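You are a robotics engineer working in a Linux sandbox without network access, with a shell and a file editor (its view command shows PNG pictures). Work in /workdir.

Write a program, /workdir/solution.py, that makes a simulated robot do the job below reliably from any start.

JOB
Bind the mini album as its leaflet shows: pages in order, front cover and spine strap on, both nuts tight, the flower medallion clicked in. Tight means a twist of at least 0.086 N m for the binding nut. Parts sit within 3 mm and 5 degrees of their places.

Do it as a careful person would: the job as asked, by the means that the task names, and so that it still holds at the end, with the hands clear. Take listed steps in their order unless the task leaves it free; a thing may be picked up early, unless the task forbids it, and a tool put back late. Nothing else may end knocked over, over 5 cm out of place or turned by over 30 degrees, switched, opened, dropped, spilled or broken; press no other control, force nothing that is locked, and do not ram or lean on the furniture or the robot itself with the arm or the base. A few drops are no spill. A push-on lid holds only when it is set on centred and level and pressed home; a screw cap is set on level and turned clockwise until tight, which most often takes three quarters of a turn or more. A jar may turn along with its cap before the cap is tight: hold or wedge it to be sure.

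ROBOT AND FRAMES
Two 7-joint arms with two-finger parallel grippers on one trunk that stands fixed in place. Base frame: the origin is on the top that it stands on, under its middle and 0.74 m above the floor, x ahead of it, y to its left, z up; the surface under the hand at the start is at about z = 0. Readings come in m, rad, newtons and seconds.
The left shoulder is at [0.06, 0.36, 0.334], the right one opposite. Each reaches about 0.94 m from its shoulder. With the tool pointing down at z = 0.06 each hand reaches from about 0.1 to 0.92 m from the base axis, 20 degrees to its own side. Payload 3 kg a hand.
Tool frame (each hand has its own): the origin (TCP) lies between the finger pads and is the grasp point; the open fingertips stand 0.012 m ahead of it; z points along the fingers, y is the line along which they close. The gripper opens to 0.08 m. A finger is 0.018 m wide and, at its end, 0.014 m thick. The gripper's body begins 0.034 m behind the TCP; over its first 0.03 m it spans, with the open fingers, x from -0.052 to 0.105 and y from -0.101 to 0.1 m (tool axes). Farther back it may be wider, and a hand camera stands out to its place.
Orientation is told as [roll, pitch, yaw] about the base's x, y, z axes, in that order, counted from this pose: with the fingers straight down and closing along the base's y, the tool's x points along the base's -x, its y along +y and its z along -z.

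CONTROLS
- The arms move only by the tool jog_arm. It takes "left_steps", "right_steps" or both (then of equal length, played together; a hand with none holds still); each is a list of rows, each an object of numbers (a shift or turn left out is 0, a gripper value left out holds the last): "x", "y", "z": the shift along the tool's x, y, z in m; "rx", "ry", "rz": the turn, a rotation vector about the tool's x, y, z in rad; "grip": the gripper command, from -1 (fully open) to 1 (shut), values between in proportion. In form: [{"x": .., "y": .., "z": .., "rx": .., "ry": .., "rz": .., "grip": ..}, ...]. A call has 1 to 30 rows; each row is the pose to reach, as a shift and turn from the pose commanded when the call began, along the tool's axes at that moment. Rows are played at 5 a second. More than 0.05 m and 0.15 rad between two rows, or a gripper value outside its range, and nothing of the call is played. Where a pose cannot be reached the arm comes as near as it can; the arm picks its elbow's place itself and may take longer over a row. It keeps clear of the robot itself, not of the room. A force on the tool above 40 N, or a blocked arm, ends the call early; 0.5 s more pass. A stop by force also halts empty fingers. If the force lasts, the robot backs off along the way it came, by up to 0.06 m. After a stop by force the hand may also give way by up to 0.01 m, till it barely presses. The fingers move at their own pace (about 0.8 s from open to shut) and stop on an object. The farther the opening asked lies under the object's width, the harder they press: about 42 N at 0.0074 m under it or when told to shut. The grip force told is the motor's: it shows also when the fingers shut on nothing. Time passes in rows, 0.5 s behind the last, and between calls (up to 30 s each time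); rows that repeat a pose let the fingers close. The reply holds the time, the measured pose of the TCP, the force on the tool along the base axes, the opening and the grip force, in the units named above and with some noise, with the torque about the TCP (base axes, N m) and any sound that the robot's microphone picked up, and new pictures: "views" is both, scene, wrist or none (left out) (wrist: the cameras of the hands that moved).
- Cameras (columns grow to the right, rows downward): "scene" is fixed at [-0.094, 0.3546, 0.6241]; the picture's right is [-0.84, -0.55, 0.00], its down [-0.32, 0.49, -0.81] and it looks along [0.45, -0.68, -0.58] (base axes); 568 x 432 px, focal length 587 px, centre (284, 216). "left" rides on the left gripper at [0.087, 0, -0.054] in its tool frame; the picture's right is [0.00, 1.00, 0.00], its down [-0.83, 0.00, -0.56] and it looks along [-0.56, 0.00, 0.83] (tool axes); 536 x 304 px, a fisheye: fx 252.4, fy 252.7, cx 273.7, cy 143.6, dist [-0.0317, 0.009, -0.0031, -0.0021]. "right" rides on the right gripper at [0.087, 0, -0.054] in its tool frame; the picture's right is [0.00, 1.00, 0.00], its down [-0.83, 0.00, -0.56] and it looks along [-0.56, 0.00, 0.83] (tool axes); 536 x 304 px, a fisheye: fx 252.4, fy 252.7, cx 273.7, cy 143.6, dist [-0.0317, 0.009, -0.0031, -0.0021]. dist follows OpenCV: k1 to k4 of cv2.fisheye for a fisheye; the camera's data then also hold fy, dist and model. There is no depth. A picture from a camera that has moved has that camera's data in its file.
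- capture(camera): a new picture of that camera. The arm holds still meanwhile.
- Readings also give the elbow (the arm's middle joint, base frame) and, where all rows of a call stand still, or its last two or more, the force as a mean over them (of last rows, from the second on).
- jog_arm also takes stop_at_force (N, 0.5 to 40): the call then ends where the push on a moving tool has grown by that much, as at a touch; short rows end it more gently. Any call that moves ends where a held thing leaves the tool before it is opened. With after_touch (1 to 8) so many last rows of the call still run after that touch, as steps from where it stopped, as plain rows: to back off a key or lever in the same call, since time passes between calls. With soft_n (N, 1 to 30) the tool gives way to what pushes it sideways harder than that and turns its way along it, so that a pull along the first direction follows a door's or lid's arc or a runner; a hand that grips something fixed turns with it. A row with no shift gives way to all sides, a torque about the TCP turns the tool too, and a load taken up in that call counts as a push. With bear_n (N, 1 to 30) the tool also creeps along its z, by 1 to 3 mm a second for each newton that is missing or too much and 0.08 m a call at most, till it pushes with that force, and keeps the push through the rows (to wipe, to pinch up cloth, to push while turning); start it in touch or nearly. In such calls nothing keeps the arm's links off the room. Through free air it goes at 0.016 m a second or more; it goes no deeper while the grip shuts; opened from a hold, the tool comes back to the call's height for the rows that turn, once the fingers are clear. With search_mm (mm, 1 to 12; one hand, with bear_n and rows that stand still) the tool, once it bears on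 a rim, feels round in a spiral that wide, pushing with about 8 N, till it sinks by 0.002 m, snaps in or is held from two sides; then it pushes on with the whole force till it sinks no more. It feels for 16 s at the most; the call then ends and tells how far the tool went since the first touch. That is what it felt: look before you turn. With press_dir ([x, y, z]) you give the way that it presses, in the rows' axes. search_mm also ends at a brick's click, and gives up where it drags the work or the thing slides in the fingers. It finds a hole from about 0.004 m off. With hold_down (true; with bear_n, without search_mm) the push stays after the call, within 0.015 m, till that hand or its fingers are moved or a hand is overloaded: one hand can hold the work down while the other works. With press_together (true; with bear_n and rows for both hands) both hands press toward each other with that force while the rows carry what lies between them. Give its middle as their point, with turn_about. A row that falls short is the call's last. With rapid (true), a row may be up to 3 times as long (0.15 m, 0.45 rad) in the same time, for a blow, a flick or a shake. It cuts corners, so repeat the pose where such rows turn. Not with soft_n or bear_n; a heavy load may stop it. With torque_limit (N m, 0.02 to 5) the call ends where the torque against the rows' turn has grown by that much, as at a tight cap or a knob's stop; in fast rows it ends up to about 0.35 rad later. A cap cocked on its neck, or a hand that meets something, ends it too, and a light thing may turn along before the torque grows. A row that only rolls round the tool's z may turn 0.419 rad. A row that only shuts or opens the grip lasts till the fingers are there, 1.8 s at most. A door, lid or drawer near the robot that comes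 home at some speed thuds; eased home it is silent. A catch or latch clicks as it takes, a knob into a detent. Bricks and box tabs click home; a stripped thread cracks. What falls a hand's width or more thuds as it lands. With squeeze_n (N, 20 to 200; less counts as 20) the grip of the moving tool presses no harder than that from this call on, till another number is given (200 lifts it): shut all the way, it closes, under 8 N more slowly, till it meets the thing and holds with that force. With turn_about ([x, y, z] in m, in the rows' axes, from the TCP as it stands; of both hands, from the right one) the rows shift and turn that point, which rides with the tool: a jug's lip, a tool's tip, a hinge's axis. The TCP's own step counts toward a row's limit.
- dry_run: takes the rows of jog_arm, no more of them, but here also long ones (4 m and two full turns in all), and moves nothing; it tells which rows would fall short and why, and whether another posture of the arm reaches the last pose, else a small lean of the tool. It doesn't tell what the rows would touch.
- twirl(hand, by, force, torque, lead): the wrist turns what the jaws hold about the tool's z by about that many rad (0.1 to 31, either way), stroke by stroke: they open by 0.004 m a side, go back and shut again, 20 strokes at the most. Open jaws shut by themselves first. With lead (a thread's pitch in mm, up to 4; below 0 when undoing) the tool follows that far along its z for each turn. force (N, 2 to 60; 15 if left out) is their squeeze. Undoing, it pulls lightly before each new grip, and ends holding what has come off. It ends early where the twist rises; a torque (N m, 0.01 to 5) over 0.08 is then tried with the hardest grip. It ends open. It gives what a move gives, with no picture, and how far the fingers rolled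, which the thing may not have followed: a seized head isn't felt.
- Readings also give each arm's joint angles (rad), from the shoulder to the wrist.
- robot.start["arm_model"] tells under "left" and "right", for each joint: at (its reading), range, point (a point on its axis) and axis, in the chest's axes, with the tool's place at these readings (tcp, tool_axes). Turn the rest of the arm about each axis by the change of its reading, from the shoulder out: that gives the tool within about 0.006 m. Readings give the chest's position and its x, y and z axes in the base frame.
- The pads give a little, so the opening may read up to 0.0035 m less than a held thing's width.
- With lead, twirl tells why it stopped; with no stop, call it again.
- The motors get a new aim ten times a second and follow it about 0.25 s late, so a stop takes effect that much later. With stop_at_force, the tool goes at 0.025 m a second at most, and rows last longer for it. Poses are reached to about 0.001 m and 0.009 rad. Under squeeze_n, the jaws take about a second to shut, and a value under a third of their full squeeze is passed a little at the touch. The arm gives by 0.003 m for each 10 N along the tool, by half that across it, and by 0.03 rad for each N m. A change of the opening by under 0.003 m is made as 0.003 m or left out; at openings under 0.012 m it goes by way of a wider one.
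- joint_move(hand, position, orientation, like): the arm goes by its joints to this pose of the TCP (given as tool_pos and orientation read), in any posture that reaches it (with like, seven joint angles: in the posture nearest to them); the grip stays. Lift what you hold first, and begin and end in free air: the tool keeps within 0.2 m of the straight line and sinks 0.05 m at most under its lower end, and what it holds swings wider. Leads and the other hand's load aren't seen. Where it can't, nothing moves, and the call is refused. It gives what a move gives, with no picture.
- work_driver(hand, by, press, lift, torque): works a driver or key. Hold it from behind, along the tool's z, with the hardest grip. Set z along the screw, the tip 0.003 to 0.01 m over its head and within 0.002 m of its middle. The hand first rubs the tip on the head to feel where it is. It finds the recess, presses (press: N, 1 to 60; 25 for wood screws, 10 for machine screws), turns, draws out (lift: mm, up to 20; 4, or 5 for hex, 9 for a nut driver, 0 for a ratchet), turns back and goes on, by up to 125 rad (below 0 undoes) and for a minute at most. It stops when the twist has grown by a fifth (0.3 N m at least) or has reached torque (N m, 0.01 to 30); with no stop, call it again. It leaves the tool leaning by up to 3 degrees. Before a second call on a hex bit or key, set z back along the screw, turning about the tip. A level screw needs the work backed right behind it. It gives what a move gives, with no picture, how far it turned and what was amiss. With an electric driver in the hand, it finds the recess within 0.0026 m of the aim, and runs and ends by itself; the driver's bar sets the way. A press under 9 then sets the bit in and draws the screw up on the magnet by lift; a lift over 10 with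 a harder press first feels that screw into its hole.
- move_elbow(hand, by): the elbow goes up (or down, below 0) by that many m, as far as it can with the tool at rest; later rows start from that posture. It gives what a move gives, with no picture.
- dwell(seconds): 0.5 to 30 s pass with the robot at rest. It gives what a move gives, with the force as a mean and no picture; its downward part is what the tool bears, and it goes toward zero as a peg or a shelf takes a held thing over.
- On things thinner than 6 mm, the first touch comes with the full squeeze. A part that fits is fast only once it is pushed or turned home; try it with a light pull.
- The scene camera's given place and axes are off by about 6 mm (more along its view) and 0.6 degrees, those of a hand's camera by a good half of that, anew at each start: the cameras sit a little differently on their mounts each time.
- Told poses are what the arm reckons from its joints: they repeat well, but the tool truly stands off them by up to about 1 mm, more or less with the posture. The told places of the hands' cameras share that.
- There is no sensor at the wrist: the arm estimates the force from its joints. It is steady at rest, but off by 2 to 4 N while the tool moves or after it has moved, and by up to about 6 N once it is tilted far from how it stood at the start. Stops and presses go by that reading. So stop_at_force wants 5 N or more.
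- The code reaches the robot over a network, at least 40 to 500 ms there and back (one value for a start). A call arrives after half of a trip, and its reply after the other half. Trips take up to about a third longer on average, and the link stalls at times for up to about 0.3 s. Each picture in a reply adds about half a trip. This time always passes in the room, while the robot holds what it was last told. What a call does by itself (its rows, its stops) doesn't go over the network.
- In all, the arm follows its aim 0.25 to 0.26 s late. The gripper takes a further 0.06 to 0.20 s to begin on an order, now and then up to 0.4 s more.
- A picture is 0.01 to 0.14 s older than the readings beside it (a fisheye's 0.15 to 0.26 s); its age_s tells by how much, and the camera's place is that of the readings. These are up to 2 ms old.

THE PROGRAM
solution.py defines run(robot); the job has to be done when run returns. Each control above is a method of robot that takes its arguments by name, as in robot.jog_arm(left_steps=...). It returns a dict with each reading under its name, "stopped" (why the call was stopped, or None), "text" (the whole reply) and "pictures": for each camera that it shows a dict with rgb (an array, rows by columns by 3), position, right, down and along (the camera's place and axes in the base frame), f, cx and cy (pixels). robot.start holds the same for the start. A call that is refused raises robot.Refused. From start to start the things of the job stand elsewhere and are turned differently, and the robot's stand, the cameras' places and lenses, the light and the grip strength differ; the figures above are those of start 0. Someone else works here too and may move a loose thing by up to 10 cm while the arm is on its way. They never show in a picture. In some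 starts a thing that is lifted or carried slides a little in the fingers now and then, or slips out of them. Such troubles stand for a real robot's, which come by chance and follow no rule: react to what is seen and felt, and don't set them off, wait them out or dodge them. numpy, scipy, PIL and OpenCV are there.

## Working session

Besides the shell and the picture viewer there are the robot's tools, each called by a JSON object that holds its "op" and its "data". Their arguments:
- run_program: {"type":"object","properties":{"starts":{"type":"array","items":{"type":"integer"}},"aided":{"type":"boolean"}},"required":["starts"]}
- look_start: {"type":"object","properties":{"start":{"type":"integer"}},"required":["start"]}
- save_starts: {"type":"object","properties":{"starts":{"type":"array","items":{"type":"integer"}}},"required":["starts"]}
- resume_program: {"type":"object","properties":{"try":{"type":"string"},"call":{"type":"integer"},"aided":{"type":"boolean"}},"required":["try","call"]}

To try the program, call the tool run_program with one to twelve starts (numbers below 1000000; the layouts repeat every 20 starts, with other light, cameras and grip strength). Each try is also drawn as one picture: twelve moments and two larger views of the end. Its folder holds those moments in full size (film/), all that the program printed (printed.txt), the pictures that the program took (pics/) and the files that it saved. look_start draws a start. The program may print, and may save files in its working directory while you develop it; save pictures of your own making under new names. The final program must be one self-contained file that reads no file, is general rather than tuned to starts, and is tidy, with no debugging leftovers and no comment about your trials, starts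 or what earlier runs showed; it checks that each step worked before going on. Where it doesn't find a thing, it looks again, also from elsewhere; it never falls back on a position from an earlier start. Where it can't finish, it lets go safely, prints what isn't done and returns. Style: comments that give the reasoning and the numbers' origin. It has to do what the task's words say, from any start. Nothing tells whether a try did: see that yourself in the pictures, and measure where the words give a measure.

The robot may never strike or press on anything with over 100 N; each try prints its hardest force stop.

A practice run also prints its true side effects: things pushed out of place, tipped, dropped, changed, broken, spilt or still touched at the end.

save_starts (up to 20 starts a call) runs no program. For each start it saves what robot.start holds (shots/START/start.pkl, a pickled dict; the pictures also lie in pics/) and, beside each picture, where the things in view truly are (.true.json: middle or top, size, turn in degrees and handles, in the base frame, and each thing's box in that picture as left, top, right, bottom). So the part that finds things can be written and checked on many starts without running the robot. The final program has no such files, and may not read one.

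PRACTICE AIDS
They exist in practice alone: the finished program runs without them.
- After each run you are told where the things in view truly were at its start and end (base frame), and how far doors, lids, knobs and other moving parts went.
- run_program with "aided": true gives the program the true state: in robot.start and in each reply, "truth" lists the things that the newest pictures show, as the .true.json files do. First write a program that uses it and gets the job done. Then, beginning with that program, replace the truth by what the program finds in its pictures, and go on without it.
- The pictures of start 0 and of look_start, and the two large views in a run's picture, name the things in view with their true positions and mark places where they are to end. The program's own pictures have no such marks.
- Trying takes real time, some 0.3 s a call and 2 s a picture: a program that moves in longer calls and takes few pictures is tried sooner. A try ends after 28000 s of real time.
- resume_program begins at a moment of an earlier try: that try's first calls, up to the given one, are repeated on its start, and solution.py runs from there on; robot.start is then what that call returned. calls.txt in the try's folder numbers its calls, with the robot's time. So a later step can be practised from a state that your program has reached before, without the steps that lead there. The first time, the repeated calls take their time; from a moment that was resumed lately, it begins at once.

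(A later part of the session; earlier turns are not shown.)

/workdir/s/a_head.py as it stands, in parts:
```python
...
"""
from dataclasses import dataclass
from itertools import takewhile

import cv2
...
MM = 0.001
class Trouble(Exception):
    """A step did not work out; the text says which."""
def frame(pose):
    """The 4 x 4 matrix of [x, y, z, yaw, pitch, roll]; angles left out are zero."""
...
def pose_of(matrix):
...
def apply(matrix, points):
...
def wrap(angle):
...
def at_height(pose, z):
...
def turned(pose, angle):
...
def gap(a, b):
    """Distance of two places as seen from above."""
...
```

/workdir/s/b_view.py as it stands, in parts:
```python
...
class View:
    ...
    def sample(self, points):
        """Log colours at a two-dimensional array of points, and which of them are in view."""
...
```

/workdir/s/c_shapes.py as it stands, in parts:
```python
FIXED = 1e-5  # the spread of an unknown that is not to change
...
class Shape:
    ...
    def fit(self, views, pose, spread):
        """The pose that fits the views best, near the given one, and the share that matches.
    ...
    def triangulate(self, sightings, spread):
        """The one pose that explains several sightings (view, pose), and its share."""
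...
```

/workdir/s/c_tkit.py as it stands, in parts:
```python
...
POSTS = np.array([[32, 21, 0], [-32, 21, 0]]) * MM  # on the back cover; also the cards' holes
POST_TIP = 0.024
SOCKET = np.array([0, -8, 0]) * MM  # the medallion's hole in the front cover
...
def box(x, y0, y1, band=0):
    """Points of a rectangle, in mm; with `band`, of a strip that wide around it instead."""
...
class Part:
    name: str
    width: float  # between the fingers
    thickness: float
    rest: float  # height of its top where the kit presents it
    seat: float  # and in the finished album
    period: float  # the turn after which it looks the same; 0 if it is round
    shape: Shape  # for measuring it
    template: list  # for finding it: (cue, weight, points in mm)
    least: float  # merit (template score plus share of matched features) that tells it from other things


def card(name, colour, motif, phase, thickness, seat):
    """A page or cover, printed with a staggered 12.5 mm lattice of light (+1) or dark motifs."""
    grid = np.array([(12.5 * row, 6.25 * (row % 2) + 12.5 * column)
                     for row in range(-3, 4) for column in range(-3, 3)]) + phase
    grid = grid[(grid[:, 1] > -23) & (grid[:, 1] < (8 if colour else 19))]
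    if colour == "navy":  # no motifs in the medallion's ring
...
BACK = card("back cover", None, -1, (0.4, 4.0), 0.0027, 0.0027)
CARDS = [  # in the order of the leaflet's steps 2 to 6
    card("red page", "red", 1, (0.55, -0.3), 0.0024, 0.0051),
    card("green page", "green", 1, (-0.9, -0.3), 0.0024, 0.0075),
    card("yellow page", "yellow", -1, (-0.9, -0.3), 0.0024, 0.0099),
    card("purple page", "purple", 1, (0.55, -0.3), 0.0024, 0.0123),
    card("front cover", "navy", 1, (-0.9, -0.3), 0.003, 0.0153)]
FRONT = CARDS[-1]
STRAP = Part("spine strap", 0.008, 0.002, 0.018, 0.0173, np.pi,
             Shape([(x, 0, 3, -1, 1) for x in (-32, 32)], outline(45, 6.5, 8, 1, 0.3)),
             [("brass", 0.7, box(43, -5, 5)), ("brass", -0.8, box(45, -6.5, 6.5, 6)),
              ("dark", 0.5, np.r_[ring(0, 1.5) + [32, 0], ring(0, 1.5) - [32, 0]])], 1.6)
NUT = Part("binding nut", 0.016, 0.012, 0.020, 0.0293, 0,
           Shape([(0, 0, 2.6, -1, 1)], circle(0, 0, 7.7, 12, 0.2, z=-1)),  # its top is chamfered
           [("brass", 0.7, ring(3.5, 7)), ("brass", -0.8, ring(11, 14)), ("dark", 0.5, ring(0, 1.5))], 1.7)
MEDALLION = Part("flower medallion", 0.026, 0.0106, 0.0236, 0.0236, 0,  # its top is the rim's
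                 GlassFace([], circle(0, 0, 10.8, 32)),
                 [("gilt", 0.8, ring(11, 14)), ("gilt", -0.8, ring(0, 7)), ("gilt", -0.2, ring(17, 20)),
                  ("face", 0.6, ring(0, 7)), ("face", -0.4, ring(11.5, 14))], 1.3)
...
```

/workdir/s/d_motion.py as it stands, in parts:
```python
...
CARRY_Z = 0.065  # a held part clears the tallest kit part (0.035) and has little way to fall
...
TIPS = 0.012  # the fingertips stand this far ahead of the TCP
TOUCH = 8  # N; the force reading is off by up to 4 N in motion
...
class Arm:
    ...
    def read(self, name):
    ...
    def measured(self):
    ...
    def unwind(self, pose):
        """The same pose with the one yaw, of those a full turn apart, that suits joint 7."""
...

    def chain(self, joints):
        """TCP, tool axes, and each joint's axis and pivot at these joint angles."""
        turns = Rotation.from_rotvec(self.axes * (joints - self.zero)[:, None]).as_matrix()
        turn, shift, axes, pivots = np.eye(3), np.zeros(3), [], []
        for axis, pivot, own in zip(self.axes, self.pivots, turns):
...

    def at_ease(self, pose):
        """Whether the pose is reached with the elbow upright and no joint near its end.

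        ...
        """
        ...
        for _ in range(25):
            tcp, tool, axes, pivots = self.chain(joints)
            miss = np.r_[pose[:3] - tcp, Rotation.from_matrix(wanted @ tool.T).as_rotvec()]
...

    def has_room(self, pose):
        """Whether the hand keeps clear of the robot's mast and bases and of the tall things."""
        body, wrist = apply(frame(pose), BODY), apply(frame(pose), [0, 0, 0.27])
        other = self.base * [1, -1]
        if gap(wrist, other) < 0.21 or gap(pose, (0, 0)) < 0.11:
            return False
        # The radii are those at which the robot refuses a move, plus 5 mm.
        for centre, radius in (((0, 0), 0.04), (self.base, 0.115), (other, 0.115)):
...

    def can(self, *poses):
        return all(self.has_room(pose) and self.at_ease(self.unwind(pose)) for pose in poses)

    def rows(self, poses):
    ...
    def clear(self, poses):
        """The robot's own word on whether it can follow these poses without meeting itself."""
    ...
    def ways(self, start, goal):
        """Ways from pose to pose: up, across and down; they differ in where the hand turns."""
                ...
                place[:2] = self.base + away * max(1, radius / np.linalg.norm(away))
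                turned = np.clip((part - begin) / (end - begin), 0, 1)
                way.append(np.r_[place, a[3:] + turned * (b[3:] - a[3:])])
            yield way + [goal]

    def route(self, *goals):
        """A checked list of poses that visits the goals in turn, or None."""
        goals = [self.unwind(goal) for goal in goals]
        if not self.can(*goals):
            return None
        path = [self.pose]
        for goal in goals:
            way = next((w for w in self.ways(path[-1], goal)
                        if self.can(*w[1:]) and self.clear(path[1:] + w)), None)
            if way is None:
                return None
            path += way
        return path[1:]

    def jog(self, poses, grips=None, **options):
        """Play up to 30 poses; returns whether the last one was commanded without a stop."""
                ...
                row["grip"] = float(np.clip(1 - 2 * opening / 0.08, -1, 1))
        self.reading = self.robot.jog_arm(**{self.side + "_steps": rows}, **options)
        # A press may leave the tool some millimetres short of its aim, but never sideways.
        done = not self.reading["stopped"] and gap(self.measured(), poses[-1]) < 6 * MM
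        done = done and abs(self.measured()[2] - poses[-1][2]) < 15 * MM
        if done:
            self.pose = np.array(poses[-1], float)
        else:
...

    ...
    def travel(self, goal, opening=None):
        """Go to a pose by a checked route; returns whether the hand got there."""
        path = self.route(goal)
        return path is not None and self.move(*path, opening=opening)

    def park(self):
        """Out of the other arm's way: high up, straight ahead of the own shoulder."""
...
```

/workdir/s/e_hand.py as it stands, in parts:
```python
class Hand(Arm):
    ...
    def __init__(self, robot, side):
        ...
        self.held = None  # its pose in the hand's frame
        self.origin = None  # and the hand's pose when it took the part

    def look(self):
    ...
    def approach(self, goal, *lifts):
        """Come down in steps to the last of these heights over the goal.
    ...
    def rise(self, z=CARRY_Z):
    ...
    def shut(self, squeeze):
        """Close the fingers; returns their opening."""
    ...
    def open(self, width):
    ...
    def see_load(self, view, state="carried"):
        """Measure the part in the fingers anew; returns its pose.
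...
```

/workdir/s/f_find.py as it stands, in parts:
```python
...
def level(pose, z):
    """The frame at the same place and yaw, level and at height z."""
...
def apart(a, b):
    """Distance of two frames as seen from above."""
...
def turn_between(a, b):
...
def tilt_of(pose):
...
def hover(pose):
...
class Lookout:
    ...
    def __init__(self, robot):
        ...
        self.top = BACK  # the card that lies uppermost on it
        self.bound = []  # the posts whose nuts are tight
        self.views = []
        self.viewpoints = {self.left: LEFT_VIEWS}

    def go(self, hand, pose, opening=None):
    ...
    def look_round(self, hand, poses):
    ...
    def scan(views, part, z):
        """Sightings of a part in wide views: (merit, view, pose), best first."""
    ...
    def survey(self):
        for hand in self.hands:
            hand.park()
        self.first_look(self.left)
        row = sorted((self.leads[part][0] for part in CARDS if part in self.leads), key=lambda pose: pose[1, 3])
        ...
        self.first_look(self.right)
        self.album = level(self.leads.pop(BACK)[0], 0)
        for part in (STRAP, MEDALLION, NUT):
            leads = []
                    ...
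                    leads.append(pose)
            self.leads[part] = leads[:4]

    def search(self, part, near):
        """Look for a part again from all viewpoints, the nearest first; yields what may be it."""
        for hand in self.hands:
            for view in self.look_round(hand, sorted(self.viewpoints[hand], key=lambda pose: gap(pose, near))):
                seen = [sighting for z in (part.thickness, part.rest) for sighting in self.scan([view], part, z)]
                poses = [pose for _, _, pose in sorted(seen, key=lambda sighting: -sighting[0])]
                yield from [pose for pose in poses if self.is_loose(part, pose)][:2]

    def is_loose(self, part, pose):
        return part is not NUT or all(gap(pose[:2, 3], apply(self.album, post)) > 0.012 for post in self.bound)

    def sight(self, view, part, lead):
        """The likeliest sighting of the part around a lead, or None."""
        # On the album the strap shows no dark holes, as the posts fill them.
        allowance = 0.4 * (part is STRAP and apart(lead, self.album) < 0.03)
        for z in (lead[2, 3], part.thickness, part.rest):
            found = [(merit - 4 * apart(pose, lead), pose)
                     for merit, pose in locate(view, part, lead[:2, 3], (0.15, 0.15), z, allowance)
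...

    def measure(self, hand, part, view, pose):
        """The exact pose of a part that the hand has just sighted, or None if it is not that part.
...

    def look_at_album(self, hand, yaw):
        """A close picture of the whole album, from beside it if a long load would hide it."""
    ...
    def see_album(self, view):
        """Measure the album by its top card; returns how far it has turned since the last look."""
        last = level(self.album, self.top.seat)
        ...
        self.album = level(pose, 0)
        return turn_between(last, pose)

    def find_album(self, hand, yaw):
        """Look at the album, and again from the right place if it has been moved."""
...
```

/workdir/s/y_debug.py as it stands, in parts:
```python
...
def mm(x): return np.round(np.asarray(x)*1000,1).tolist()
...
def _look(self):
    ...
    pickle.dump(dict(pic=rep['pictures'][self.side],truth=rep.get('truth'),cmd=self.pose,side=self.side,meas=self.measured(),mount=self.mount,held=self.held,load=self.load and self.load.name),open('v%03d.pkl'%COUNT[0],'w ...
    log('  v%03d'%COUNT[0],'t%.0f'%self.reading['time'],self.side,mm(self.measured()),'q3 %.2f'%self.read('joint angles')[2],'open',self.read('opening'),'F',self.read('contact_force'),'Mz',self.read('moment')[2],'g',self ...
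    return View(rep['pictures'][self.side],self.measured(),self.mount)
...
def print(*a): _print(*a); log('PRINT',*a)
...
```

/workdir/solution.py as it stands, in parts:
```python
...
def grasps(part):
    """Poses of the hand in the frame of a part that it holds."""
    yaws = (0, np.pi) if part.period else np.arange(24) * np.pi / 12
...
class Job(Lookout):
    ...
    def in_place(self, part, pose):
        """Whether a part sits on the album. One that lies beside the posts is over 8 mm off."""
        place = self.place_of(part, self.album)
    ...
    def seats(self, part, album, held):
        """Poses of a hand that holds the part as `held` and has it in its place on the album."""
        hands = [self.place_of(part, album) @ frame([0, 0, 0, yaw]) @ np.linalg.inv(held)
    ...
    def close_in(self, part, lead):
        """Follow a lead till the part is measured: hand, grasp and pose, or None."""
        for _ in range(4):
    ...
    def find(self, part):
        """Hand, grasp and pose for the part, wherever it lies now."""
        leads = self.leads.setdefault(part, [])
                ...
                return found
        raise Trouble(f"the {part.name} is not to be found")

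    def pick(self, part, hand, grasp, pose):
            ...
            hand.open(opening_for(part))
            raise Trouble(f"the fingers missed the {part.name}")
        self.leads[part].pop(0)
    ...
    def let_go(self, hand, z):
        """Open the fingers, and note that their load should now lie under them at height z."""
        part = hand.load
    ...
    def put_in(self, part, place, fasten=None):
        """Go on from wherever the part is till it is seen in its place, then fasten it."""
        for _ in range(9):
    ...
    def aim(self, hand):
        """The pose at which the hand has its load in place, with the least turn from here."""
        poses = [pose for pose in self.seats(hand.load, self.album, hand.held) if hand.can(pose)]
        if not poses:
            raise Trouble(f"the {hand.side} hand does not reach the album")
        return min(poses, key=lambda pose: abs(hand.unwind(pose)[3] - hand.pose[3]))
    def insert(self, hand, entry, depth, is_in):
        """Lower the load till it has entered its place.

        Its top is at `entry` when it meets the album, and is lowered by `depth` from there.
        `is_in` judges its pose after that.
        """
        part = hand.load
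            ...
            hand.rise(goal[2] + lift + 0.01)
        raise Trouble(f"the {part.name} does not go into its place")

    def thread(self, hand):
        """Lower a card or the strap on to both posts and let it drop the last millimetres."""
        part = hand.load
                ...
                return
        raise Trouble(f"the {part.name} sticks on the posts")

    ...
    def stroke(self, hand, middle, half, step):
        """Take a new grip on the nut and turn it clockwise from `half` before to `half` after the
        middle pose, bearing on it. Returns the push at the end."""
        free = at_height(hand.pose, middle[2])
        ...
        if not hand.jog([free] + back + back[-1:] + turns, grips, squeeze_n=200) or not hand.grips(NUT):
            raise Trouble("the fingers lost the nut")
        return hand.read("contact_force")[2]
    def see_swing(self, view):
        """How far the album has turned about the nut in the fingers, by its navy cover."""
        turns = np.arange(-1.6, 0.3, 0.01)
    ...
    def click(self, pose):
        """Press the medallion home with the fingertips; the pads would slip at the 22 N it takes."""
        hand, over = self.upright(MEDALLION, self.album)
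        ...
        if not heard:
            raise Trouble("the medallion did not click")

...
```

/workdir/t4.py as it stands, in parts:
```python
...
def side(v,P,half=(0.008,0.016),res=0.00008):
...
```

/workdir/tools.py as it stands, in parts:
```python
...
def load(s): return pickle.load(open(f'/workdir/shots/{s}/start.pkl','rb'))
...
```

View /workdir/v/a.png

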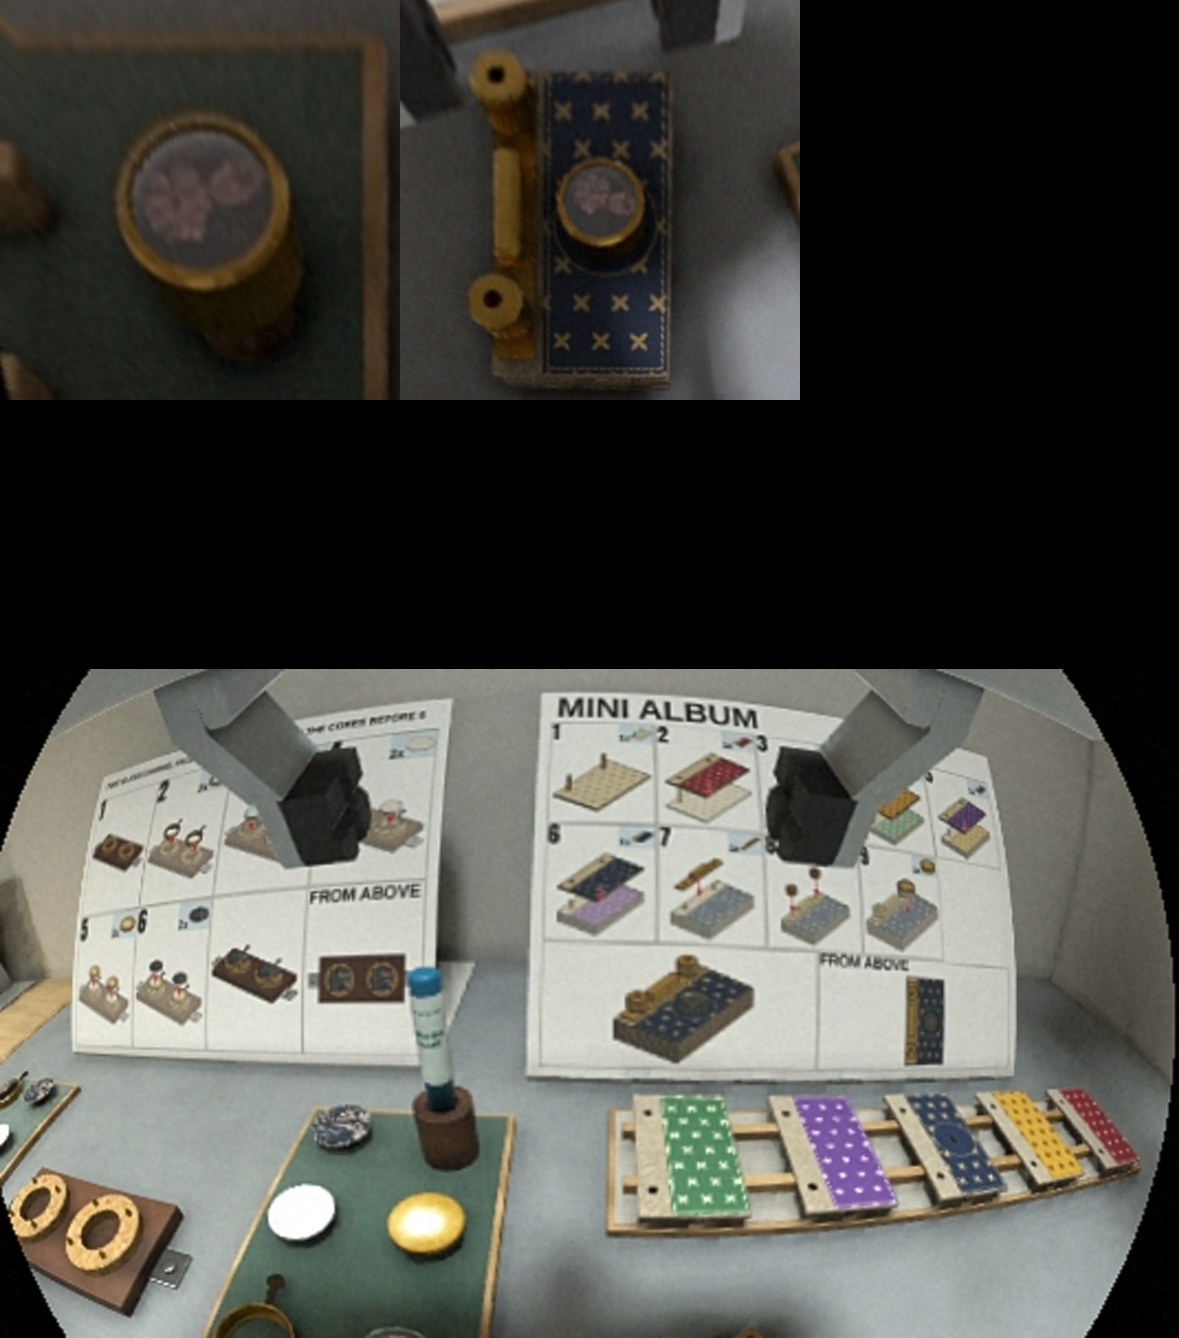

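```bash
cd /workdir && cp -r s s_old2 && python - <<'E'
import re
def sub(f,a,b,n=1):
    t=open(f).read(); assert t.count(a)>=1,(f,a); open(f,'w').write(t.replace(a,b) if n==0 else t.replace(a,b,n))
sub('s/a_head.py','from dataclasses import dataclass\nfrom itertools import takewhile\n','from contextlib import suppress\nfrom dataclasses import dataclass\nfrom itertools import chain, islice, product\n')
f='s/d_motion.py'
sub(f,'''        if gap(wrist, other) < 0.21 or gap(pose, (0, 0)) < 0.11:
            return False
''','''        if gap(wrist, other) < 0.21 or gap(pose, (0, 0)) < 0.11 or body[:, 2].min() < 0.025:
            return False
''')
sub(f,'"""Whether the hand keeps clear of the robot\'s mast and bases and of the tall things."""','"""Whether the hand keeps clear of the robot, of the posts\' tips and of the tall things."""')
sub(f,'''    def can(self, *poses):
        return all(self.has_room(pose) and self.at_ease(self.unwind(pose)) for pose in poses)
''','''    def can(self, first, *others):
        """Whether the hand can take the first pose, and go on from it to each of the others."""
        shift = self.unwind(first) - first
        return all(self.has_room(pose) and self.at_ease(pose + shift) for pose in (first, *others))
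''')
sub(f,'''        if not self.can(*goals):
            return None
        path = [self.pose]
        for goal in goals:
            way = next((w for w in self.ways(path[-1], goal)
                        if self.can(*w[1:]) and self.clear(path[1:] + w)), None)
            if way is None:
                return None
            path += way
        return path[1:]
''','''XX''')
t=open(f).read()
a=t.index('    def route('); b=t.index('XX')+2
t=t[:a].rstrip(' ')+t[b:].lstrip('\n')
t=t.replace('''        path = self.route(goal)
        return path is not None and self.move(*path, opening=opening)
''','''        ways = self.ways(self.pose, self.unwind(goal))
        way = next((way for way in ways if self.can(*way[:0:-1]) and self.clear(way)), None)
        return way is not None and self.move(*way, opening=opening)
''').replace('def chain(','def forward(').replace('self.chain(','self.forward(')
t=t.replace('''        self.reading = self.robot.jog_arm(**{self.side + "_steps": rows}, **options)
''','''        try:
            self.reading = self.robot.jog_arm(**{self.side + "_steps": rows}, **options)
        except self.robot.Refused as refusal:
            raise Trouble(f"the robot refuses a move: {refusal}") from refusal
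''').replace("turned = np.clip((part - begin) / (end - begin), 0, 1)","share = np.clip((part - begin) / (end - begin), 0, 1)").replace("a[3:] + turned * (b[3:] - a[3:])","a[3:] + share * (b[3:] - a[3:])")
open(f,'w').write(t)
sub('s/e_hand.py',"self.origin = None  # and the hand's pose when it took the part","self.origin = None  # and where it was taken from")

f='s/f_find.py'
sub(f,"        self.bound = []  # the posts whose nuts are tight\n","        self.bound = 0  # how many nuts are tight; they go on in the order of POSTS\n        self.boards = []  # points on the kit's boards\n")
sub(f,'''        self.album = level(self.leads.pop(BACK)[0], 0)
''','''        back = next(chain(self.leads.pop(BACK, []), self.search(BACK, self.left.row[:2, 3])), None)
        if back is None:
            raise Trouble("the back cover is not to be found")
        self.album = level(back, 0)
''')
sub(f,'''        for hand in self.hands:
            hand.row = row[-1]
''','''        if not row:
            raise Trouble("the pages are not to be found")
        for hand in self.hands:
            hand.row = row[-1]
''')
sub(f,'''            self.leads[part] = leads[:4]

    def search(self, part, near):
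        """Look for a part again from all viewpoints, the nearest first; yields what may be it."""
        for hand in self.hands:
            for view in self.look_round(hand, sorted(self.viewpoints[hand], key=lambda pose: gap(pose, near))):
                seen = [sighting for z in (part.thickness, part.rest) for sighting in self.scan([view], part, z)]
                poses = [pose for _, _, pose in sorted(seen, key=lambda sighting: -sighting[0])]
                yield from [pose for pose in poses if self.is_loose(part, pose)][:2]

    def is_loose(self, part, pose):
        return part is not NUT or all(gap(pose[:2, 3], apply(self.album, post)) > 0.012 for post in self.bound)
''','''            self.leads[part] = leads[:4]
        self.boards = [pose[:3, 3] for part, leads in self.leads.items() for pose in leads[:1 + (part is NUT)]]

    def views_round(self, place):
        """New pictures from all viewpoints, those nearest to the place first."""
        for hand in self.hands:
            yield from self.look_round(hand, sorted(self.viewpoints[hand], key=lambda pose: gap(pose, place)))

    def search(self, part, near):
        """Look for a part again, on the top or where the kit presents it; yields what may be it."""
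        for view in self.views_round(near):
            seen = [sighting for z in (part.thickness, part.rest) for sighting in self.scan([view], part, z)]
            poses = [pose for _, _, pose in sorted(seen, key=lambda sighting: -sighting[0])]
            yield from [pose for pose in poses if self.is_loose(part, pose)][:2]

    def is_loose(self, part, pose):
        return part is not NUT or all(gap(pose[:2, 3], apply(self.album, post)) > 0.012
                                      for post in POSTS[:self.bound])
''')
t=open(f).read()
a=t.index('    def measure('); b=t.index('    def look_at_album')
t=t[:a]+'''    def sightings(self, hand, over, part, lead):
        """Close sightings (view, pose) of a part: from over it, from beside it, from higher up."""
        for shift in ((0, 0, 0), (0, 0.05, 0), (0, -0.05, 0), (0, 0, 0.05)):
            stand = np.r_[apply(frame(over[:4]), shift), over[3:]]
            if hand.can(stand):
                self.go(hand, stand, part.opening)
                view = hand.look()
                pose = self.sight(view, part, lead)
                if pose is not None:
                    lead = pose
                    yield view, pose

    @staticmethod
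    def measure(part, sightings):
        """A small part's pose from two sightings, or None if they do not show that part."""
        turn = 0.1 if part.period else FIXED
        tilts = {MEDALLION: [0.3, 0.3], STRAP: [0.1, FIXED]}.get(part, [FIXED, FIXED])
        pose, share = part.shape.triangulate(sightings, [0.01, 0.01, 0.01, turn, *tilts])
        if len(sightings) < 2 or share < 0.5 or not part.thickness - 0.004 < pose[2, 3] < 0.05:
            return None
        if tilt_of(pose) > 0.13:
            return pose
        # That it lies level, and at the kit's height if it is near that, is surer than two pictures.
        z = part.rest if abs(pose[2, 3] - part.rest) < 0.0015 else pose[2, 3]
        return part.shape.fit([sightings[0][0]], level(pose, z), [0.002, 0.002, FIXED, turn, FIXED, FIXED])[0]

'''+t[b:]
t=t.replace('''"""Measure the album by its top card; returns how far it has turned since the last look."""''','''"""Measure the album by its top card."""''').replace("        return turn_between(last, pose)\n","")
t=t.rstrip('\n')+'''

    def search_album(self):
        for view in self.views_round(self.album[:2, 3]):
            with suppress(Trouble):
                return self.see_album(view)
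        print("The album's top card is hidden.")
'''
open(f,'w').write(t)
sub('s/c_tkit.py','''that tells it from other things

''','''that tells it from other things

    @property
    def opening(self):
        """Of the fingers as they go round it: 7 mm to spare on each side."""
        return self.width + 0.014

''')
E
cat > s/g_job.py <<'E'


# ----------------------------------------------------------------------------------------- job

PAGE_GRIP = -0.004  # between the rails (0.018 from a card's middle), a little away from the brush
# How far the fingertips reach under a part's top; for a page it is 5 mm. They end 3.5 mm over a
# nut's foot, and over the plate of the strap, which is held by its ridge.
DEPTH = {FRONT: 0.0046, NUT: 0.0085, MEDALLION: 0.0055, STRAP: -0.0012}
PLAY = {NUT: 0.0047, MEDALLION: 0.001}  # how far over its seat a part stands before it is fastened
SHOULDER = 0.0173  # where a post's thin thread ends on its 4 mm shank
# A hole finds its rounded post from 1.4 mm off. After a miss the aim goes round at that distance.
HOPS = np.array([(0, 0), (0, 1), (-1, -0.5), (1, -0.5), (0, -1.4), (1.3, 0.8), (-1.3, 0.8)]) * 1.1 * MM
ALL_ROUND = np.arange(24) * np.pi / 12
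# The fingers straddle the strap within 0.62 rad; beyond that they would meet its ridge.
SECTOR = 0.5
CREEP = 0.25  # how far the album may creep round under a nut's strokes before it is set straight
NUT_TURNS = (-SECTOR - CREEP, SECTOR + CREEP)
NUT_OPEN = 0.024
TURN_Z = 0.034  # the TCP while a nut is turned: fingertips 5 mm over the strap
PITCH = 0.0008  # of the thread; a nut meets the strap after PLAY / PITCH = 5.9 turns
NEARLY_DOWN, PAST_TIGHT = 5.5, 7.7  # turns


def pinches(x, y, tips, yaws):
    """Poses of a hand whose fingertips end at this point. Leaning helps close to the robot."""
    # A pitched finger reaches lower with the corner of its 18 mm wide end.
    return [frame([x, y, tips + TIPS * np.cos(pitch) + 0.009 * abs(np.sin(pitch)), yaw, pitch])
            for pitch in (0, -0.25, 0.3, -0.35, 0.55) for yaw in yaws]


def grasps(part):
    """Poses of the hand in the frame of a part that it holds."""
    return pinches(PAGE_GRIP * (part in CARDS), 0, -DEPTH.get(part, 0.005), (0, np.pi) if part.period else ALL_ROUND)


class Job(Lookout):
    """The steps of the job."""

    # ----- what is in reach

    def place_of(self, part, album):
        spot = {STRAP: POSTS.mean(0), MEDALLION: SOCKET, NUT: POSTS[self.bound % 2]}.get(part, np.zeros(3))
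        return album @ frame([*spot[:2], part.seat])

    def in_place(self, part, pose):
        """Whether a part sits on the album. One that lies beside the posts is over 8 mm off."""
        place = self.place_of(part, self.album)
        return (apart(pose, place) < 0.007 and tilt_of(pose) < 0.13
                and -0.0017 < pose[2, 3] - part.seat < PLAY.get(part, 0) + 0.0017)

    def seats(self, part, album, held):
        """Poses of a hand that holds the part as `held` and has it in its place on the album."""
        hands = [self.place_of(part, album) @ frame([0, 0, 0, yaw]) @ np.linalg.inv(held)
                 for yaw in np.arange(0, 6.2, part.period or np.pi / 12)]
        if part is MEDALLION:  # the fingers close along the spine, clear of the strap
            hands = [pose for pose in hands if abs(np.sin(turn_between(album, pose))) > 0.9]
        return [pose_of(pose) for pose in hands]

    def plainest(self, pose, choice):
        """All pairs of a hand and a grasp on a thing at this pose, the least leaning first."""
        def cost(option):
            hand, grasp = option
            yaw, pitch, roll = np.abs(pose_of(pose @ grasp)[3:])
            return 2 * roll + pitch + 1.5 * abs(pose_of(grasp)[4]) + 0.05 * yaw + 0.1 * (hand is self.right)

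        return sorted(product(self.hands, choice), key=cost)

    def option(self, part, pose, album):
        """A hand and grasp that take the part at this pose and bring it to the album, or None."""
        for hand, grasp in self.plainest(pose, grasps(part)):
            goal = pose_of(pose @ grasp)
            if hand.can(goal, hover(goal)) and any(map(hand.can, self.seats(part, album, np.linalg.inv(grasp)))):
                return hand, grasp
        return None

    def upright(self, spot, album, turns=()):
        """A hand and its pose upright over a spot of the album, from which it can make these turns."""
        for hand, grasp in self.plainest(album, [frame([*spot[:2], TURN_Z, yaw]) for yaw in (0, np.pi)]):
            pose = hand.unwind(pose_of(album @ grasp))
            if hand.can(pose, *(turned(pose, turn) for turn in turns)):
                return hand, pose
        raise Trouble("no hand reaches the album where it lies")

    def workable(self, album):
        """Whether the steps that are left can be done with the album at this pose."""
        try:
            self.upright(SOCKET, album)
            for post in POSTS[self.bound:]:
                self.upright(post, album, NUT_TURNS)
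        except Trouble:
            return False
        return all(self.option(card, lead, album) for card in CARDS for lead in self.leads.get(card, [])[:1])

    def make_room(self):
        """If the album lies too close to the robot, slide it to the nearest good place."""
        start = pose_of(self.album)[:4]

        def effort(move):
            # A board reaches up to 0.06 from the part on it; the album measures 0.1 by 0.058.
            boards = np.vstack([apply(np.linalg.inv(frame(start + share * move)), self.boards) for share in (0.5, 1)])
            room = np.linalg.norm(np.maximum(np.abs(boards[:, :2]) - [0.05, 0.029], 0), axis=1)
            return np.hypot(*move[:2]) + 0.08 * abs(move[3]) + 2 * np.maximum(0.06 - room, 0).sum()

        if self.workable(self.album):
            return
        steps = np.linspace(-0.14, 0.14, 15)
        margins = np.array([(1, 1, 0, 1), (1, -1, 0, -1), (-1, 1, 0, -1), (-1, -1, 0, 1)]) * [0.006, 0.006, 0, 0.06]
        for move in sorted(np.array(list(product(steps, steps, [0], np.linspace(-0.9, 0.9, 5)))), key=effort):
            if all(self.workable(frame(start + move + margin)) for margin in margins):
                self.slide(frame(start + move))
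                return

    def slide(self, goal):
        """Slide the album over the top, by a post that carries no loose nut."""
        covered = self.top is FRONT
        yaws = ALL_ROUND[np.abs(np.sin(ALL_ROUND)) < 0.3] if covered else ALL_ROUND  # across the strap
        tips = max(self.top.seat, 0.008) + 0.0035  # 1.5 mm over the strap, and over the nut board
        choice = [grasp for k, post in enumerate(POSTS) if not (covered and k == self.bound)
                  for grasp in pinches(*post[:2], tips, yaws)]

        def move(grasp):
            return wrap(pose_of(goal @ grasp) - pose_of(self.album @ grasp))

        for hand, grasp in self.plainest(self.album, choice):
            start = pose_of(self.album @ grasp)
            if hand.can(start, hover(start), start + move(grasp)):
                break
        else:
            raise Trouble("no hand reaches a post of the album")
        self.go(hand, hover(start), NUT_OPEN)
        self.see_album(hand.look())
        start = hand.approach(pose_of(self.album @ grasp), 0.02, 0.008, 0)
        hand.shut(200)
        hand.move(start + move(grasp), step=0.006, stop_at_force=2 * TOUCH)
        self.album = level(frame(hand.pose) @ np.linalg.inv(grasp), 0)
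        hand.open(NUT_OPEN)
        hand.rise()
        self.see_album(hand.look())

    # ----- picking up

    def close_in(self, part, lead):
        """Follow a lead till the part is measured: hand, grasp and pose, or None."""
        for _ in range(4):
            option = self.option(part, lead, self.album)
            if option is None:
                return None
            hand, grasp = option
            sightings = self.sightings(hand, hover(pose_of(lead @ grasp)), part, lead)
            view, pose = next(sightings, (None, None))
            if pose is None:
                return None
            if part is STRAP and self.in_place(part, pose):
                return hand, grasp, pose
            if part in CARDS:  # large enough to show its height and tilt in one picture
                pose = level(pose, pose[2, 3]) if tilt_of(pose) < 0.03 else pose
            elif apart(pose, lead) < 0.02:
                pose = self.measure(part, [(view, pose), *islice(sightings, 1)])
            if pose is None:
                return None
            last, lead = lead, pose
            change = Rotation.from_matrix((np.linalg.inv(last) @ pose)[:3, :3]).magnitude()
            if apart(pose, last) < 0.015 and change < 0.2 and hand.can(pose_of(pose @ grasp)):
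                return hand, grasp, pose
        return None

    def find(self, part):
        """Hand, grasp and pose for the part, wherever it lies now."""
        leads = self.leads.setdefault(part, [])
        near = (leads[0] if leads else self.album)[:2, 3]
        while leads:
            found = self.close_in(part, leads[0])
            if found:
                leads[0] = found[2]
                return found
            leads.pop(0)
        for lead in self.search(part, near):
            found = self.close_in(part, lead)
            if found:
                leads.insert(0, found[2])
                return found
        raise Trouble(f"the {part.name} is not to be found")

    def pick(self, part, hand, grasp, pose):
        goal = pose_of(pose @ grasp)
        tips = [[x, y * (part.opening / 2 + 0.014), -TIPS] for x in (-0.009, 0.009) for y in (-1, 1)]
        goal[2] += max(0, 0.0003 - apply(frame(goal), tips)[:, 2].min())  # they stay off the table
        self.go(hand, hover(goal))
        # A touch in the last 4 mm is the ground that a fallen part lies on; the grip will tell.
        hand.move(hand.approach(goal, 0.02, 0.01, 0.004), step=0.002, stop_at_force=TOUCH)
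        hand.shut(20)
        if not hand.grips(part):
            hand.open(part.opening)
            raise Trouble(f"the fingers missed the {part.name}")
        self.leads[part].pop(0)
        hand.load, hand.held, hand.origin = part, np.linalg.inv(frame(hand.measured())) @ pose, pose
        if part is STRAP:  # the pads square it up
            hand.held = hand.held @ frame([0, 0, 0, -pose_of(hand.held)[3]])
        hand.see_load(hand.look(), "taken")
        hand.rise()

    def let_go(self, hand, z):
        """Open the fingers, and note that their load should now lie under them at height z."""
        part = hand.load
        self.leads[part].insert(0, level(frame(hand.measured()) @ hand.held, z))
        hand.open(part.opening)
        hand.rise()

    def free_hands(self):
        """Put a held part back where it was, and lift the open fingers clear."""
        for hand in self.hands:
            if hand.load is None:
                hand.open(max(hand.read("opening"), NUT_OPEN))
            hand.rise()
            if hand.load and hand.grips(hand.load):
                goal = pose_of(hand.origin @ np.linalg.inv(hand.held))
                hand.travel(hover(goal))
                hand.move(at_height(hand.pose, goal[2] + MM), step=0.004, stop_at_force=TOUCH)
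            if hand.load:
                self.let_go(hand, hand.origin[2, 3] if hand.grips(hand.load) else hand.load.thickness)

    def put_in(self, part, place, fasten=None):
        """Go on from wherever the part is till it is seen in its place, then fasten it."""
        for attempt in range(7):
            try:
                if attempt:  # whatever went wrong may have moved the album
                    self.free_hands()
                    self.search_album()
                self.make_room()
                hand, grasp, pose = self.find(part)
                if not self.in_place(part, pose):
                    self.pick(part, hand, grasp, pose)
                    place(hand)
                    hand, grasp, pose = self.find(part)
                if not self.in_place(part, pose):
                    raise Trouble(f"the {part.name} lies beside its place")
                if fasten:
                    fasten(pose)
                self.leads[part].pop(0)
                return
            except Trouble as trouble:
                print("A step did not work out:", trouble)
        raise Trouble("seven attempts have failed")

    # ----- setting down

    def aim(self, hand):
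        """The pose at which the hand has its load in place, with the least turn from here."""
        poses = [pose for pose in self.seats(hand.load, self.album, hand.held) if hand.can(pose)]
        if not poses:
            raise Trouble(f"the {hand.side} hand does not reach the album")
        return min(poses, key=lambda pose: abs(hand.unwind(pose)[3] - hand.pose[3]))

    def insert(self, hand, entry, depth, is_in):
        """Lower the load till it has entered its place.

        Its top is at `entry` when it meets the album, and is lowered by `depth` from there.
        `is_in` judges its pose after that.
        """
        part = hand.load
        hand.see_load(self.find_album(hand, self.aim(hand)[3]))
        self.go(hand, at_height(self.aim(hand), CARRY_Z))
        lift = entry - part.seat
        hand.approach(self.aim(hand), lift + 0.016)
        hand.see_load(hand.look())
        for hop in HOPS:
            goal = hand.approach(self.aim(hand) + np.r_[hop, np.zeros(4)], lift + 0.01, lift + 0.006, lift + 0.002)
            hand.move(at_height(goal, goal[2] + lift - depth), step=0.0012, stop_at_force=TOUCH)
            if is_in(hand.see_load(hand.look(), "pushed")):
                return
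            hand.rise(goal[2] + lift + 0.01)
        raise Trouble(f"the {part.name} does not go into its place")

    def thread(self, hand):
        """Lower a card or the strap on to both posts and let it drop the last millimetres."""
        part = hand.load
        holes = POSTS - (part is STRAP) * POSTS.mean(0) - [0, 0, part.thickness]

        def height(pose):
            return apply(pose, holes)[:, 2].max()

        self.insert(hand, POST_TIP + part.thickness, 0.005, lambda pose: height(pose) < POST_TIP - 0.0025)
        for _ in range(4):
            # A hole that is off by over 0.8 mm catches on the shoulder. Circling inward from the
            # thread's play of 1.3 mm draws the light album to the middle of the holes.
            seat = self.aim(hand)
            middle = at_height(hand.pose, seat[2] + SHOULDER + 0.002 + part.thickness - part.seat)
            circles = [middle + np.r_[np.cos(k * np.pi / 4), np.sin(k * np.pi / 4), np.zeros(4)] * radius
                       for k, radius in enumerate(np.linspace(0.002, 0.0006, 24))]
            hand.jog([middle] + circles + [middle], stop_at_force=TOUCH)
            # The fingertips stop 0.9 mm over the stack, which they would drag, and the nut board.
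            lowest = max(seat[2], max(part.seat - part.thickness, 0.008) + 0.0009 + TIPS)
            hand.move(at_height(middle, lowest), step=0.0012, stop_at_force=TOUCH)
            if height(hand.see_load(hand.look(), "pushed")) < SHOULDER - 0.0005:
                self.let_go(hand, part.seat)
                return
        raise Trouble(f"the {part.name} sticks on the posts")

    def stack(self, card):
        def note(pose):
            self.album, self.top = level(pose, 0), card
        self.put_in(card, self.thread, note)

    def start_nut(self, hand):
        standing = NUT.seat + PLAY[NUT]
        self.insert(hand, POST_TIP + NUT.thickness, 0.003, lambda pose: pose[2, 3] < standing + MM)
        self.let_go(hand, standing)

    def start_medallion(self, hand):
        standing = MEDALLION.seat + PLAY[MEDALLION]
        self.insert(hand, MEDALLION.seat + 0.0025, 0.0025, lambda pose: pose[2, 3] < standing + 0.0009)
        self.let_go(hand, standing)

    # ----- fastening

    @staticmethod
    def stroke(hand, middle, half, step):
        """Take a new grip on the nut and turn it clockwise from `half` before to `half` after the
        middle pose, bearing on it. Returns the push at the end."""
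        free = at_height(hand.pose, middle[2])
        back = list(np.linspace(free, turned(middle, half), 4))
        # The arm gives 1 mm for 2.4 N here, so 6 mm make 14 N; the pads hold about 21 N.
        pressed = at_height(middle, middle[2] - 0.006)
        turns = [turned(pressed, turn) for turn in np.linspace(half, -half, round(2 * half / step) + 1)]
        grips = [None, NUT_OPEN, None, None, None, 0]
        if not hand.jog([free] + back + back[-1:] + turns, grips, squeeze_n=200) or not hand.grips(NUT):
            raise Trouble("the fingers lost the nut")
        return hand.read("contact_force")[2]

    def see_swing(self, view):
        """How far the album has turned about the nut in the fingers, by its navy cover."""
        turns = np.arange(-1.4, 0.7, 0.01)
        pivot = frame([*view.hand[:2, 3], FRONT.seat, pose_of(self.album)[3]])
        score = 0
        for sign, points in ((1, box(50, -29, 12.5)), (-1, box(50, -29, 12.5, 10))):
            points = np.c_[points * MM, np.zeros(len(points))] - POSTS[self.bound]
            shades, seen = view.sample(np.array([apply(pivot @ frame([0, 0, 0, turn]), points) for turn in turns]))
            score += sign * (np.clip(shades[..., 2] - shades[..., 1], 0, 0.2) * seen).sum(1)
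        return turns[score.argmax()]

    def turn_nut(self, turns):
        """Work the nut on from so many turns, till it is tight or the album has crept too far.

        There is no room for the other hand to hold the album, so the push on the nut holds it, and
        also gauges the twist: the album only turns along at 0.016 N m for each newton of push.
        With 7 N or more that is over 0.11 N m, against the 0.086 N m asked for. Should the album
        be wedged, the pads slip instead, at over 0.12 N m. Returns the new count of turns.
        """
        post = POSTS[self.bound]
        hand, over = self.upright(post, self.album, NUT_TURNS)
        self.find_album(hand, over[3])
        hand, over = self.upright(post, self.album, NUT_TURNS)
        self.go(hand, at_height(over, CARRY_Z), NUT_OPEN)
        over = hand.approach(over, 0.015, 0.006, 0)
        unloaded, swing, crept, proofs = hand.read("contact_force")[2], 0, 0, 0
        while turns < PAST_TIGHT and abs(crept) < CREEP:
            # Short, slow strokes at the end keep the album from swinging far.
            half, step = (SECTOR, 0.25) if turns < NEARLY_DOWN else (0.3, 0.1)
            push = self.stroke(hand, turned(over, swing), half, step) - unloaded
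            turns += half / np.pi
            swing = self.see_swing(hand.look())
            if half == SECTOR:
                crept = swing
            elif swing < crept - 0.2:  # the picture tells it to 0.05 rad
                # Without the push, the tight nut carries the album back to where it lay.
                free = at_height(hand.pose, hand.measured()[2] + 0.0005)
                hand.move(free, turned(free, -swing))
                swing = crept = self.see_swing(hand.look())
                proofs += push > 7
                turns = PAST_TIGHT if proofs == 3 else turns
        hand.jog([at_height(hand.pose, hand.measured()[2] + 0.0005)] * 2, [None, NUT_OPEN])
        hand.rise()
        self.album = self.album @ frame([*post, swing]) @ frame(-post)
        return turns

    def screw(self, pose):
        """Run the nut down from where it stands and tighten it."""
        sunk = NUT.seat + PLAY[NUT] - pose[2, 3]
        home, turns = self.album, self.turn_nut(sunk / PITCH if sunk > MM else 0)  # under 1 mm is not sure
        while turns < PAST_TIGHT:
            self.slide(home)
            turns = self.turn_nut(turns)
        found = self.close_in(NUT, self.place_of(NUT, self.album))
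        if found and found[2][2, 3] > NUT.seat + 0.0015:
            raise Trouble("the nut has not gone down to the strap")
        self.bound += 1

    def click(self, pose):
        """Press the medallion home with the fingertips; the pads would slip at the 22 N it takes."""
        hand, over = self.upright(SOCKET, self.album)
        over = np.r_[pose[:2, 3], MEDALLION.seat + TIPS, over[3:]]
        self.go(hand, hover(over), 0.004)
        over = hand.approach(over, 0.015, 0.008)
        hand.move(at_height(over, over[2] - 0.012), step=0.001, stop_at_force=32)
        heard = "snap" in hand.reading["text"]
        hand.rise()
        if not heard:
            raise Trouble("the medallion did not click")
E
cat > s/h_run.py <<'E'


def run(robot):
    job = Job(robot)
    steps = [("finding the kit", job.survey, ()),
             *((card.name, job.stack, (card,)) for card in CARDS),
             (STRAP.name, job.put_in, (STRAP, job.thread)),
             ("first nut", job.put_in, (NUT, job.start_nut, job.screw)),
             ("second nut", job.put_in, (NUT, job.start_nut, job.screw)),
             (MEDALLION.name, job.put_in, (MEDALLION, job.start_medallion, job.click))]
    try:
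        while steps:
            _, step, arguments = steps[0]
            step(*arguments)
            steps.pop(0)
        print("The album is bound.")
    except Trouble as trouble:
        print(f"Giving up, as {trouble}. Not done:", ", ".join(name for name, _, _ in steps))
    with suppress(Trouble):
        job.free_hands()
    for hand in job.hands:
        with suppress(Trouble):
            hand.park()
E
sed -n 100,190p s/d_motion.py
```

```text
        axes = frame(self.pose)[:3, :3] @ TOOL_AXES
        rows, last = [], np.zeros(3)
        for pose in poses:
            turn = Rotation.from_matrix(axes.T @ frame(pose)[:3, :3] @ TOOL_AXES).as_rotvec()
            other = turn * (1 - 2 * np.pi / max(np.linalg.norm(turn), 1e-9))
            last = min(turn, other, key=lambda t: np.linalg.norm(t - last))
            values = np.r_[axes.T @ (pose[:3] - self.pose[:3]), last]
            rows.append(dict(zip(("x", "y", "z", "rx", "ry", "rz"), map(float, values))))
        return rows

    def clear(self, poses):
        """The robot's own word on whether it can follow these poses without meeting itself."""
        try:
            reply = self.robot.dry_run(**{self.side + "_steps": self.rows(poses)})
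        except self.robot.Refused:
            return False
        return "fall short" not in reply["text"]

    def ways(self, start, goal):
        """Ways from pose to pose: up, across and down; they differ in where the hand turns."""
        z = max(CARRY_Z, min(max(start[2], goal[2]), HIGH_Z))
        a, b = at_height(start, max(start[2], z)), at_height(goal, max(goal[2], z))
        radius = min(0.33, gap(a, self.base), gap(b, self.base))
        # The hand is 0.2 m wide, so it turns on the half of the way that is farther from the
        # leaflets, which stand beyond the pages.
        late = a[0] > b[0]
        for begin, end, bulge in ((0.5, 1, 0), (0.25, 0.75, 0), (0.5, 0.75, 0.06), (0.25, 0.5, 0.06)):
            if not late:
                begin, end = 1 - end, 1 - begin
            way = [a]
            for part in (0.25, 0.5, 0.75, 1):
                place = a[:3] + part * (b[:3] - a[:3])
                room = max(0, 0.27 - place[0])  # bulge away from the mast, never up to the pages
                place[0] += min(bulge, room) * (part < 1)
                away = place[:2] - self.base
                place[:2] = self.base + away * max(1, radius / np.linalg.norm(away))
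                share = np.clip((part - begin) / (end - begin), 0, 1)
                way.append(np.r_[place, a[3:] + share * (b[3:] - a[3:])])
            yield way + [goal]

    def jog(self, poses, grips=None, **options):
        """Play up to 30 poses; returns whether the last one was commanded without a stop."""
        rows = self.rows(poses)
        for row, opening in zip(rows, grips or []):
            if opening is not None:
                row["grip"] = float(np.clip(1 - 2 * opening / 0.08, -1, 1))
        try:
            self.reading = self.robot.jog_arm(**{self.side + "_steps": rows}, **options)
        except self.robot.Refused as refusal:
            raise Trouble(f"the robot refuses a move: {refusal}") from refusal
        # A press may leave the tool some millimetres short of its aim, but never sideways.
        done = not self.reading["stopped"] and gap(self.measured(), poses[-1]) < 6 * MM
        done = done and abs(self.measured()[2] - poses[-1][2]) < 15 * MM
        if done:
            self.pose = np.array(poses[-1], float)
        else:
            self.pose = self.unwind(self.measured())
        return done

    def move(self, *goals, step=0.04, opening=None, **options):
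        """Straight moves through the goals, in rows of at most `step` and 0.13 rad."""
        poses, last = [], self.pose
        for goal in goals:
            change = np.array(goal) - last
            count = int(np.ceil(max(np.linalg.norm(change[:3]) / step, np.linalg.norm(change[3:]) / 0.13)))
            poses += [last + change * (i + 1) / count for i in range(count)]
            last = np.array(goal, float)
        poses.append(last)
        return all(self.jog(poses[i:i + 30], [opening], **options) for i in range(0, len(poses), 30))

    def travel(self, goal, opening=None):
        """Go to a pose by a checked route; returns whether the hand got there."""
        ways = self.ways(self.pose, self.unwind(goal))
        way = next((way for way in ways if self.can(*way[:0:-1]) and self.clear(way)), None)
        return way is not None and self.move(*way, opening=opening)

    def park(self):
        """Out of the other arm's way: high up, straight ahead of the own shoulder."""
        home = np.r_[0.40, self.base[1], 0.50, 0, 0, 0]
        return np.linalg.norm(self.pose - home) < 0.01 or self.travel(home)
```

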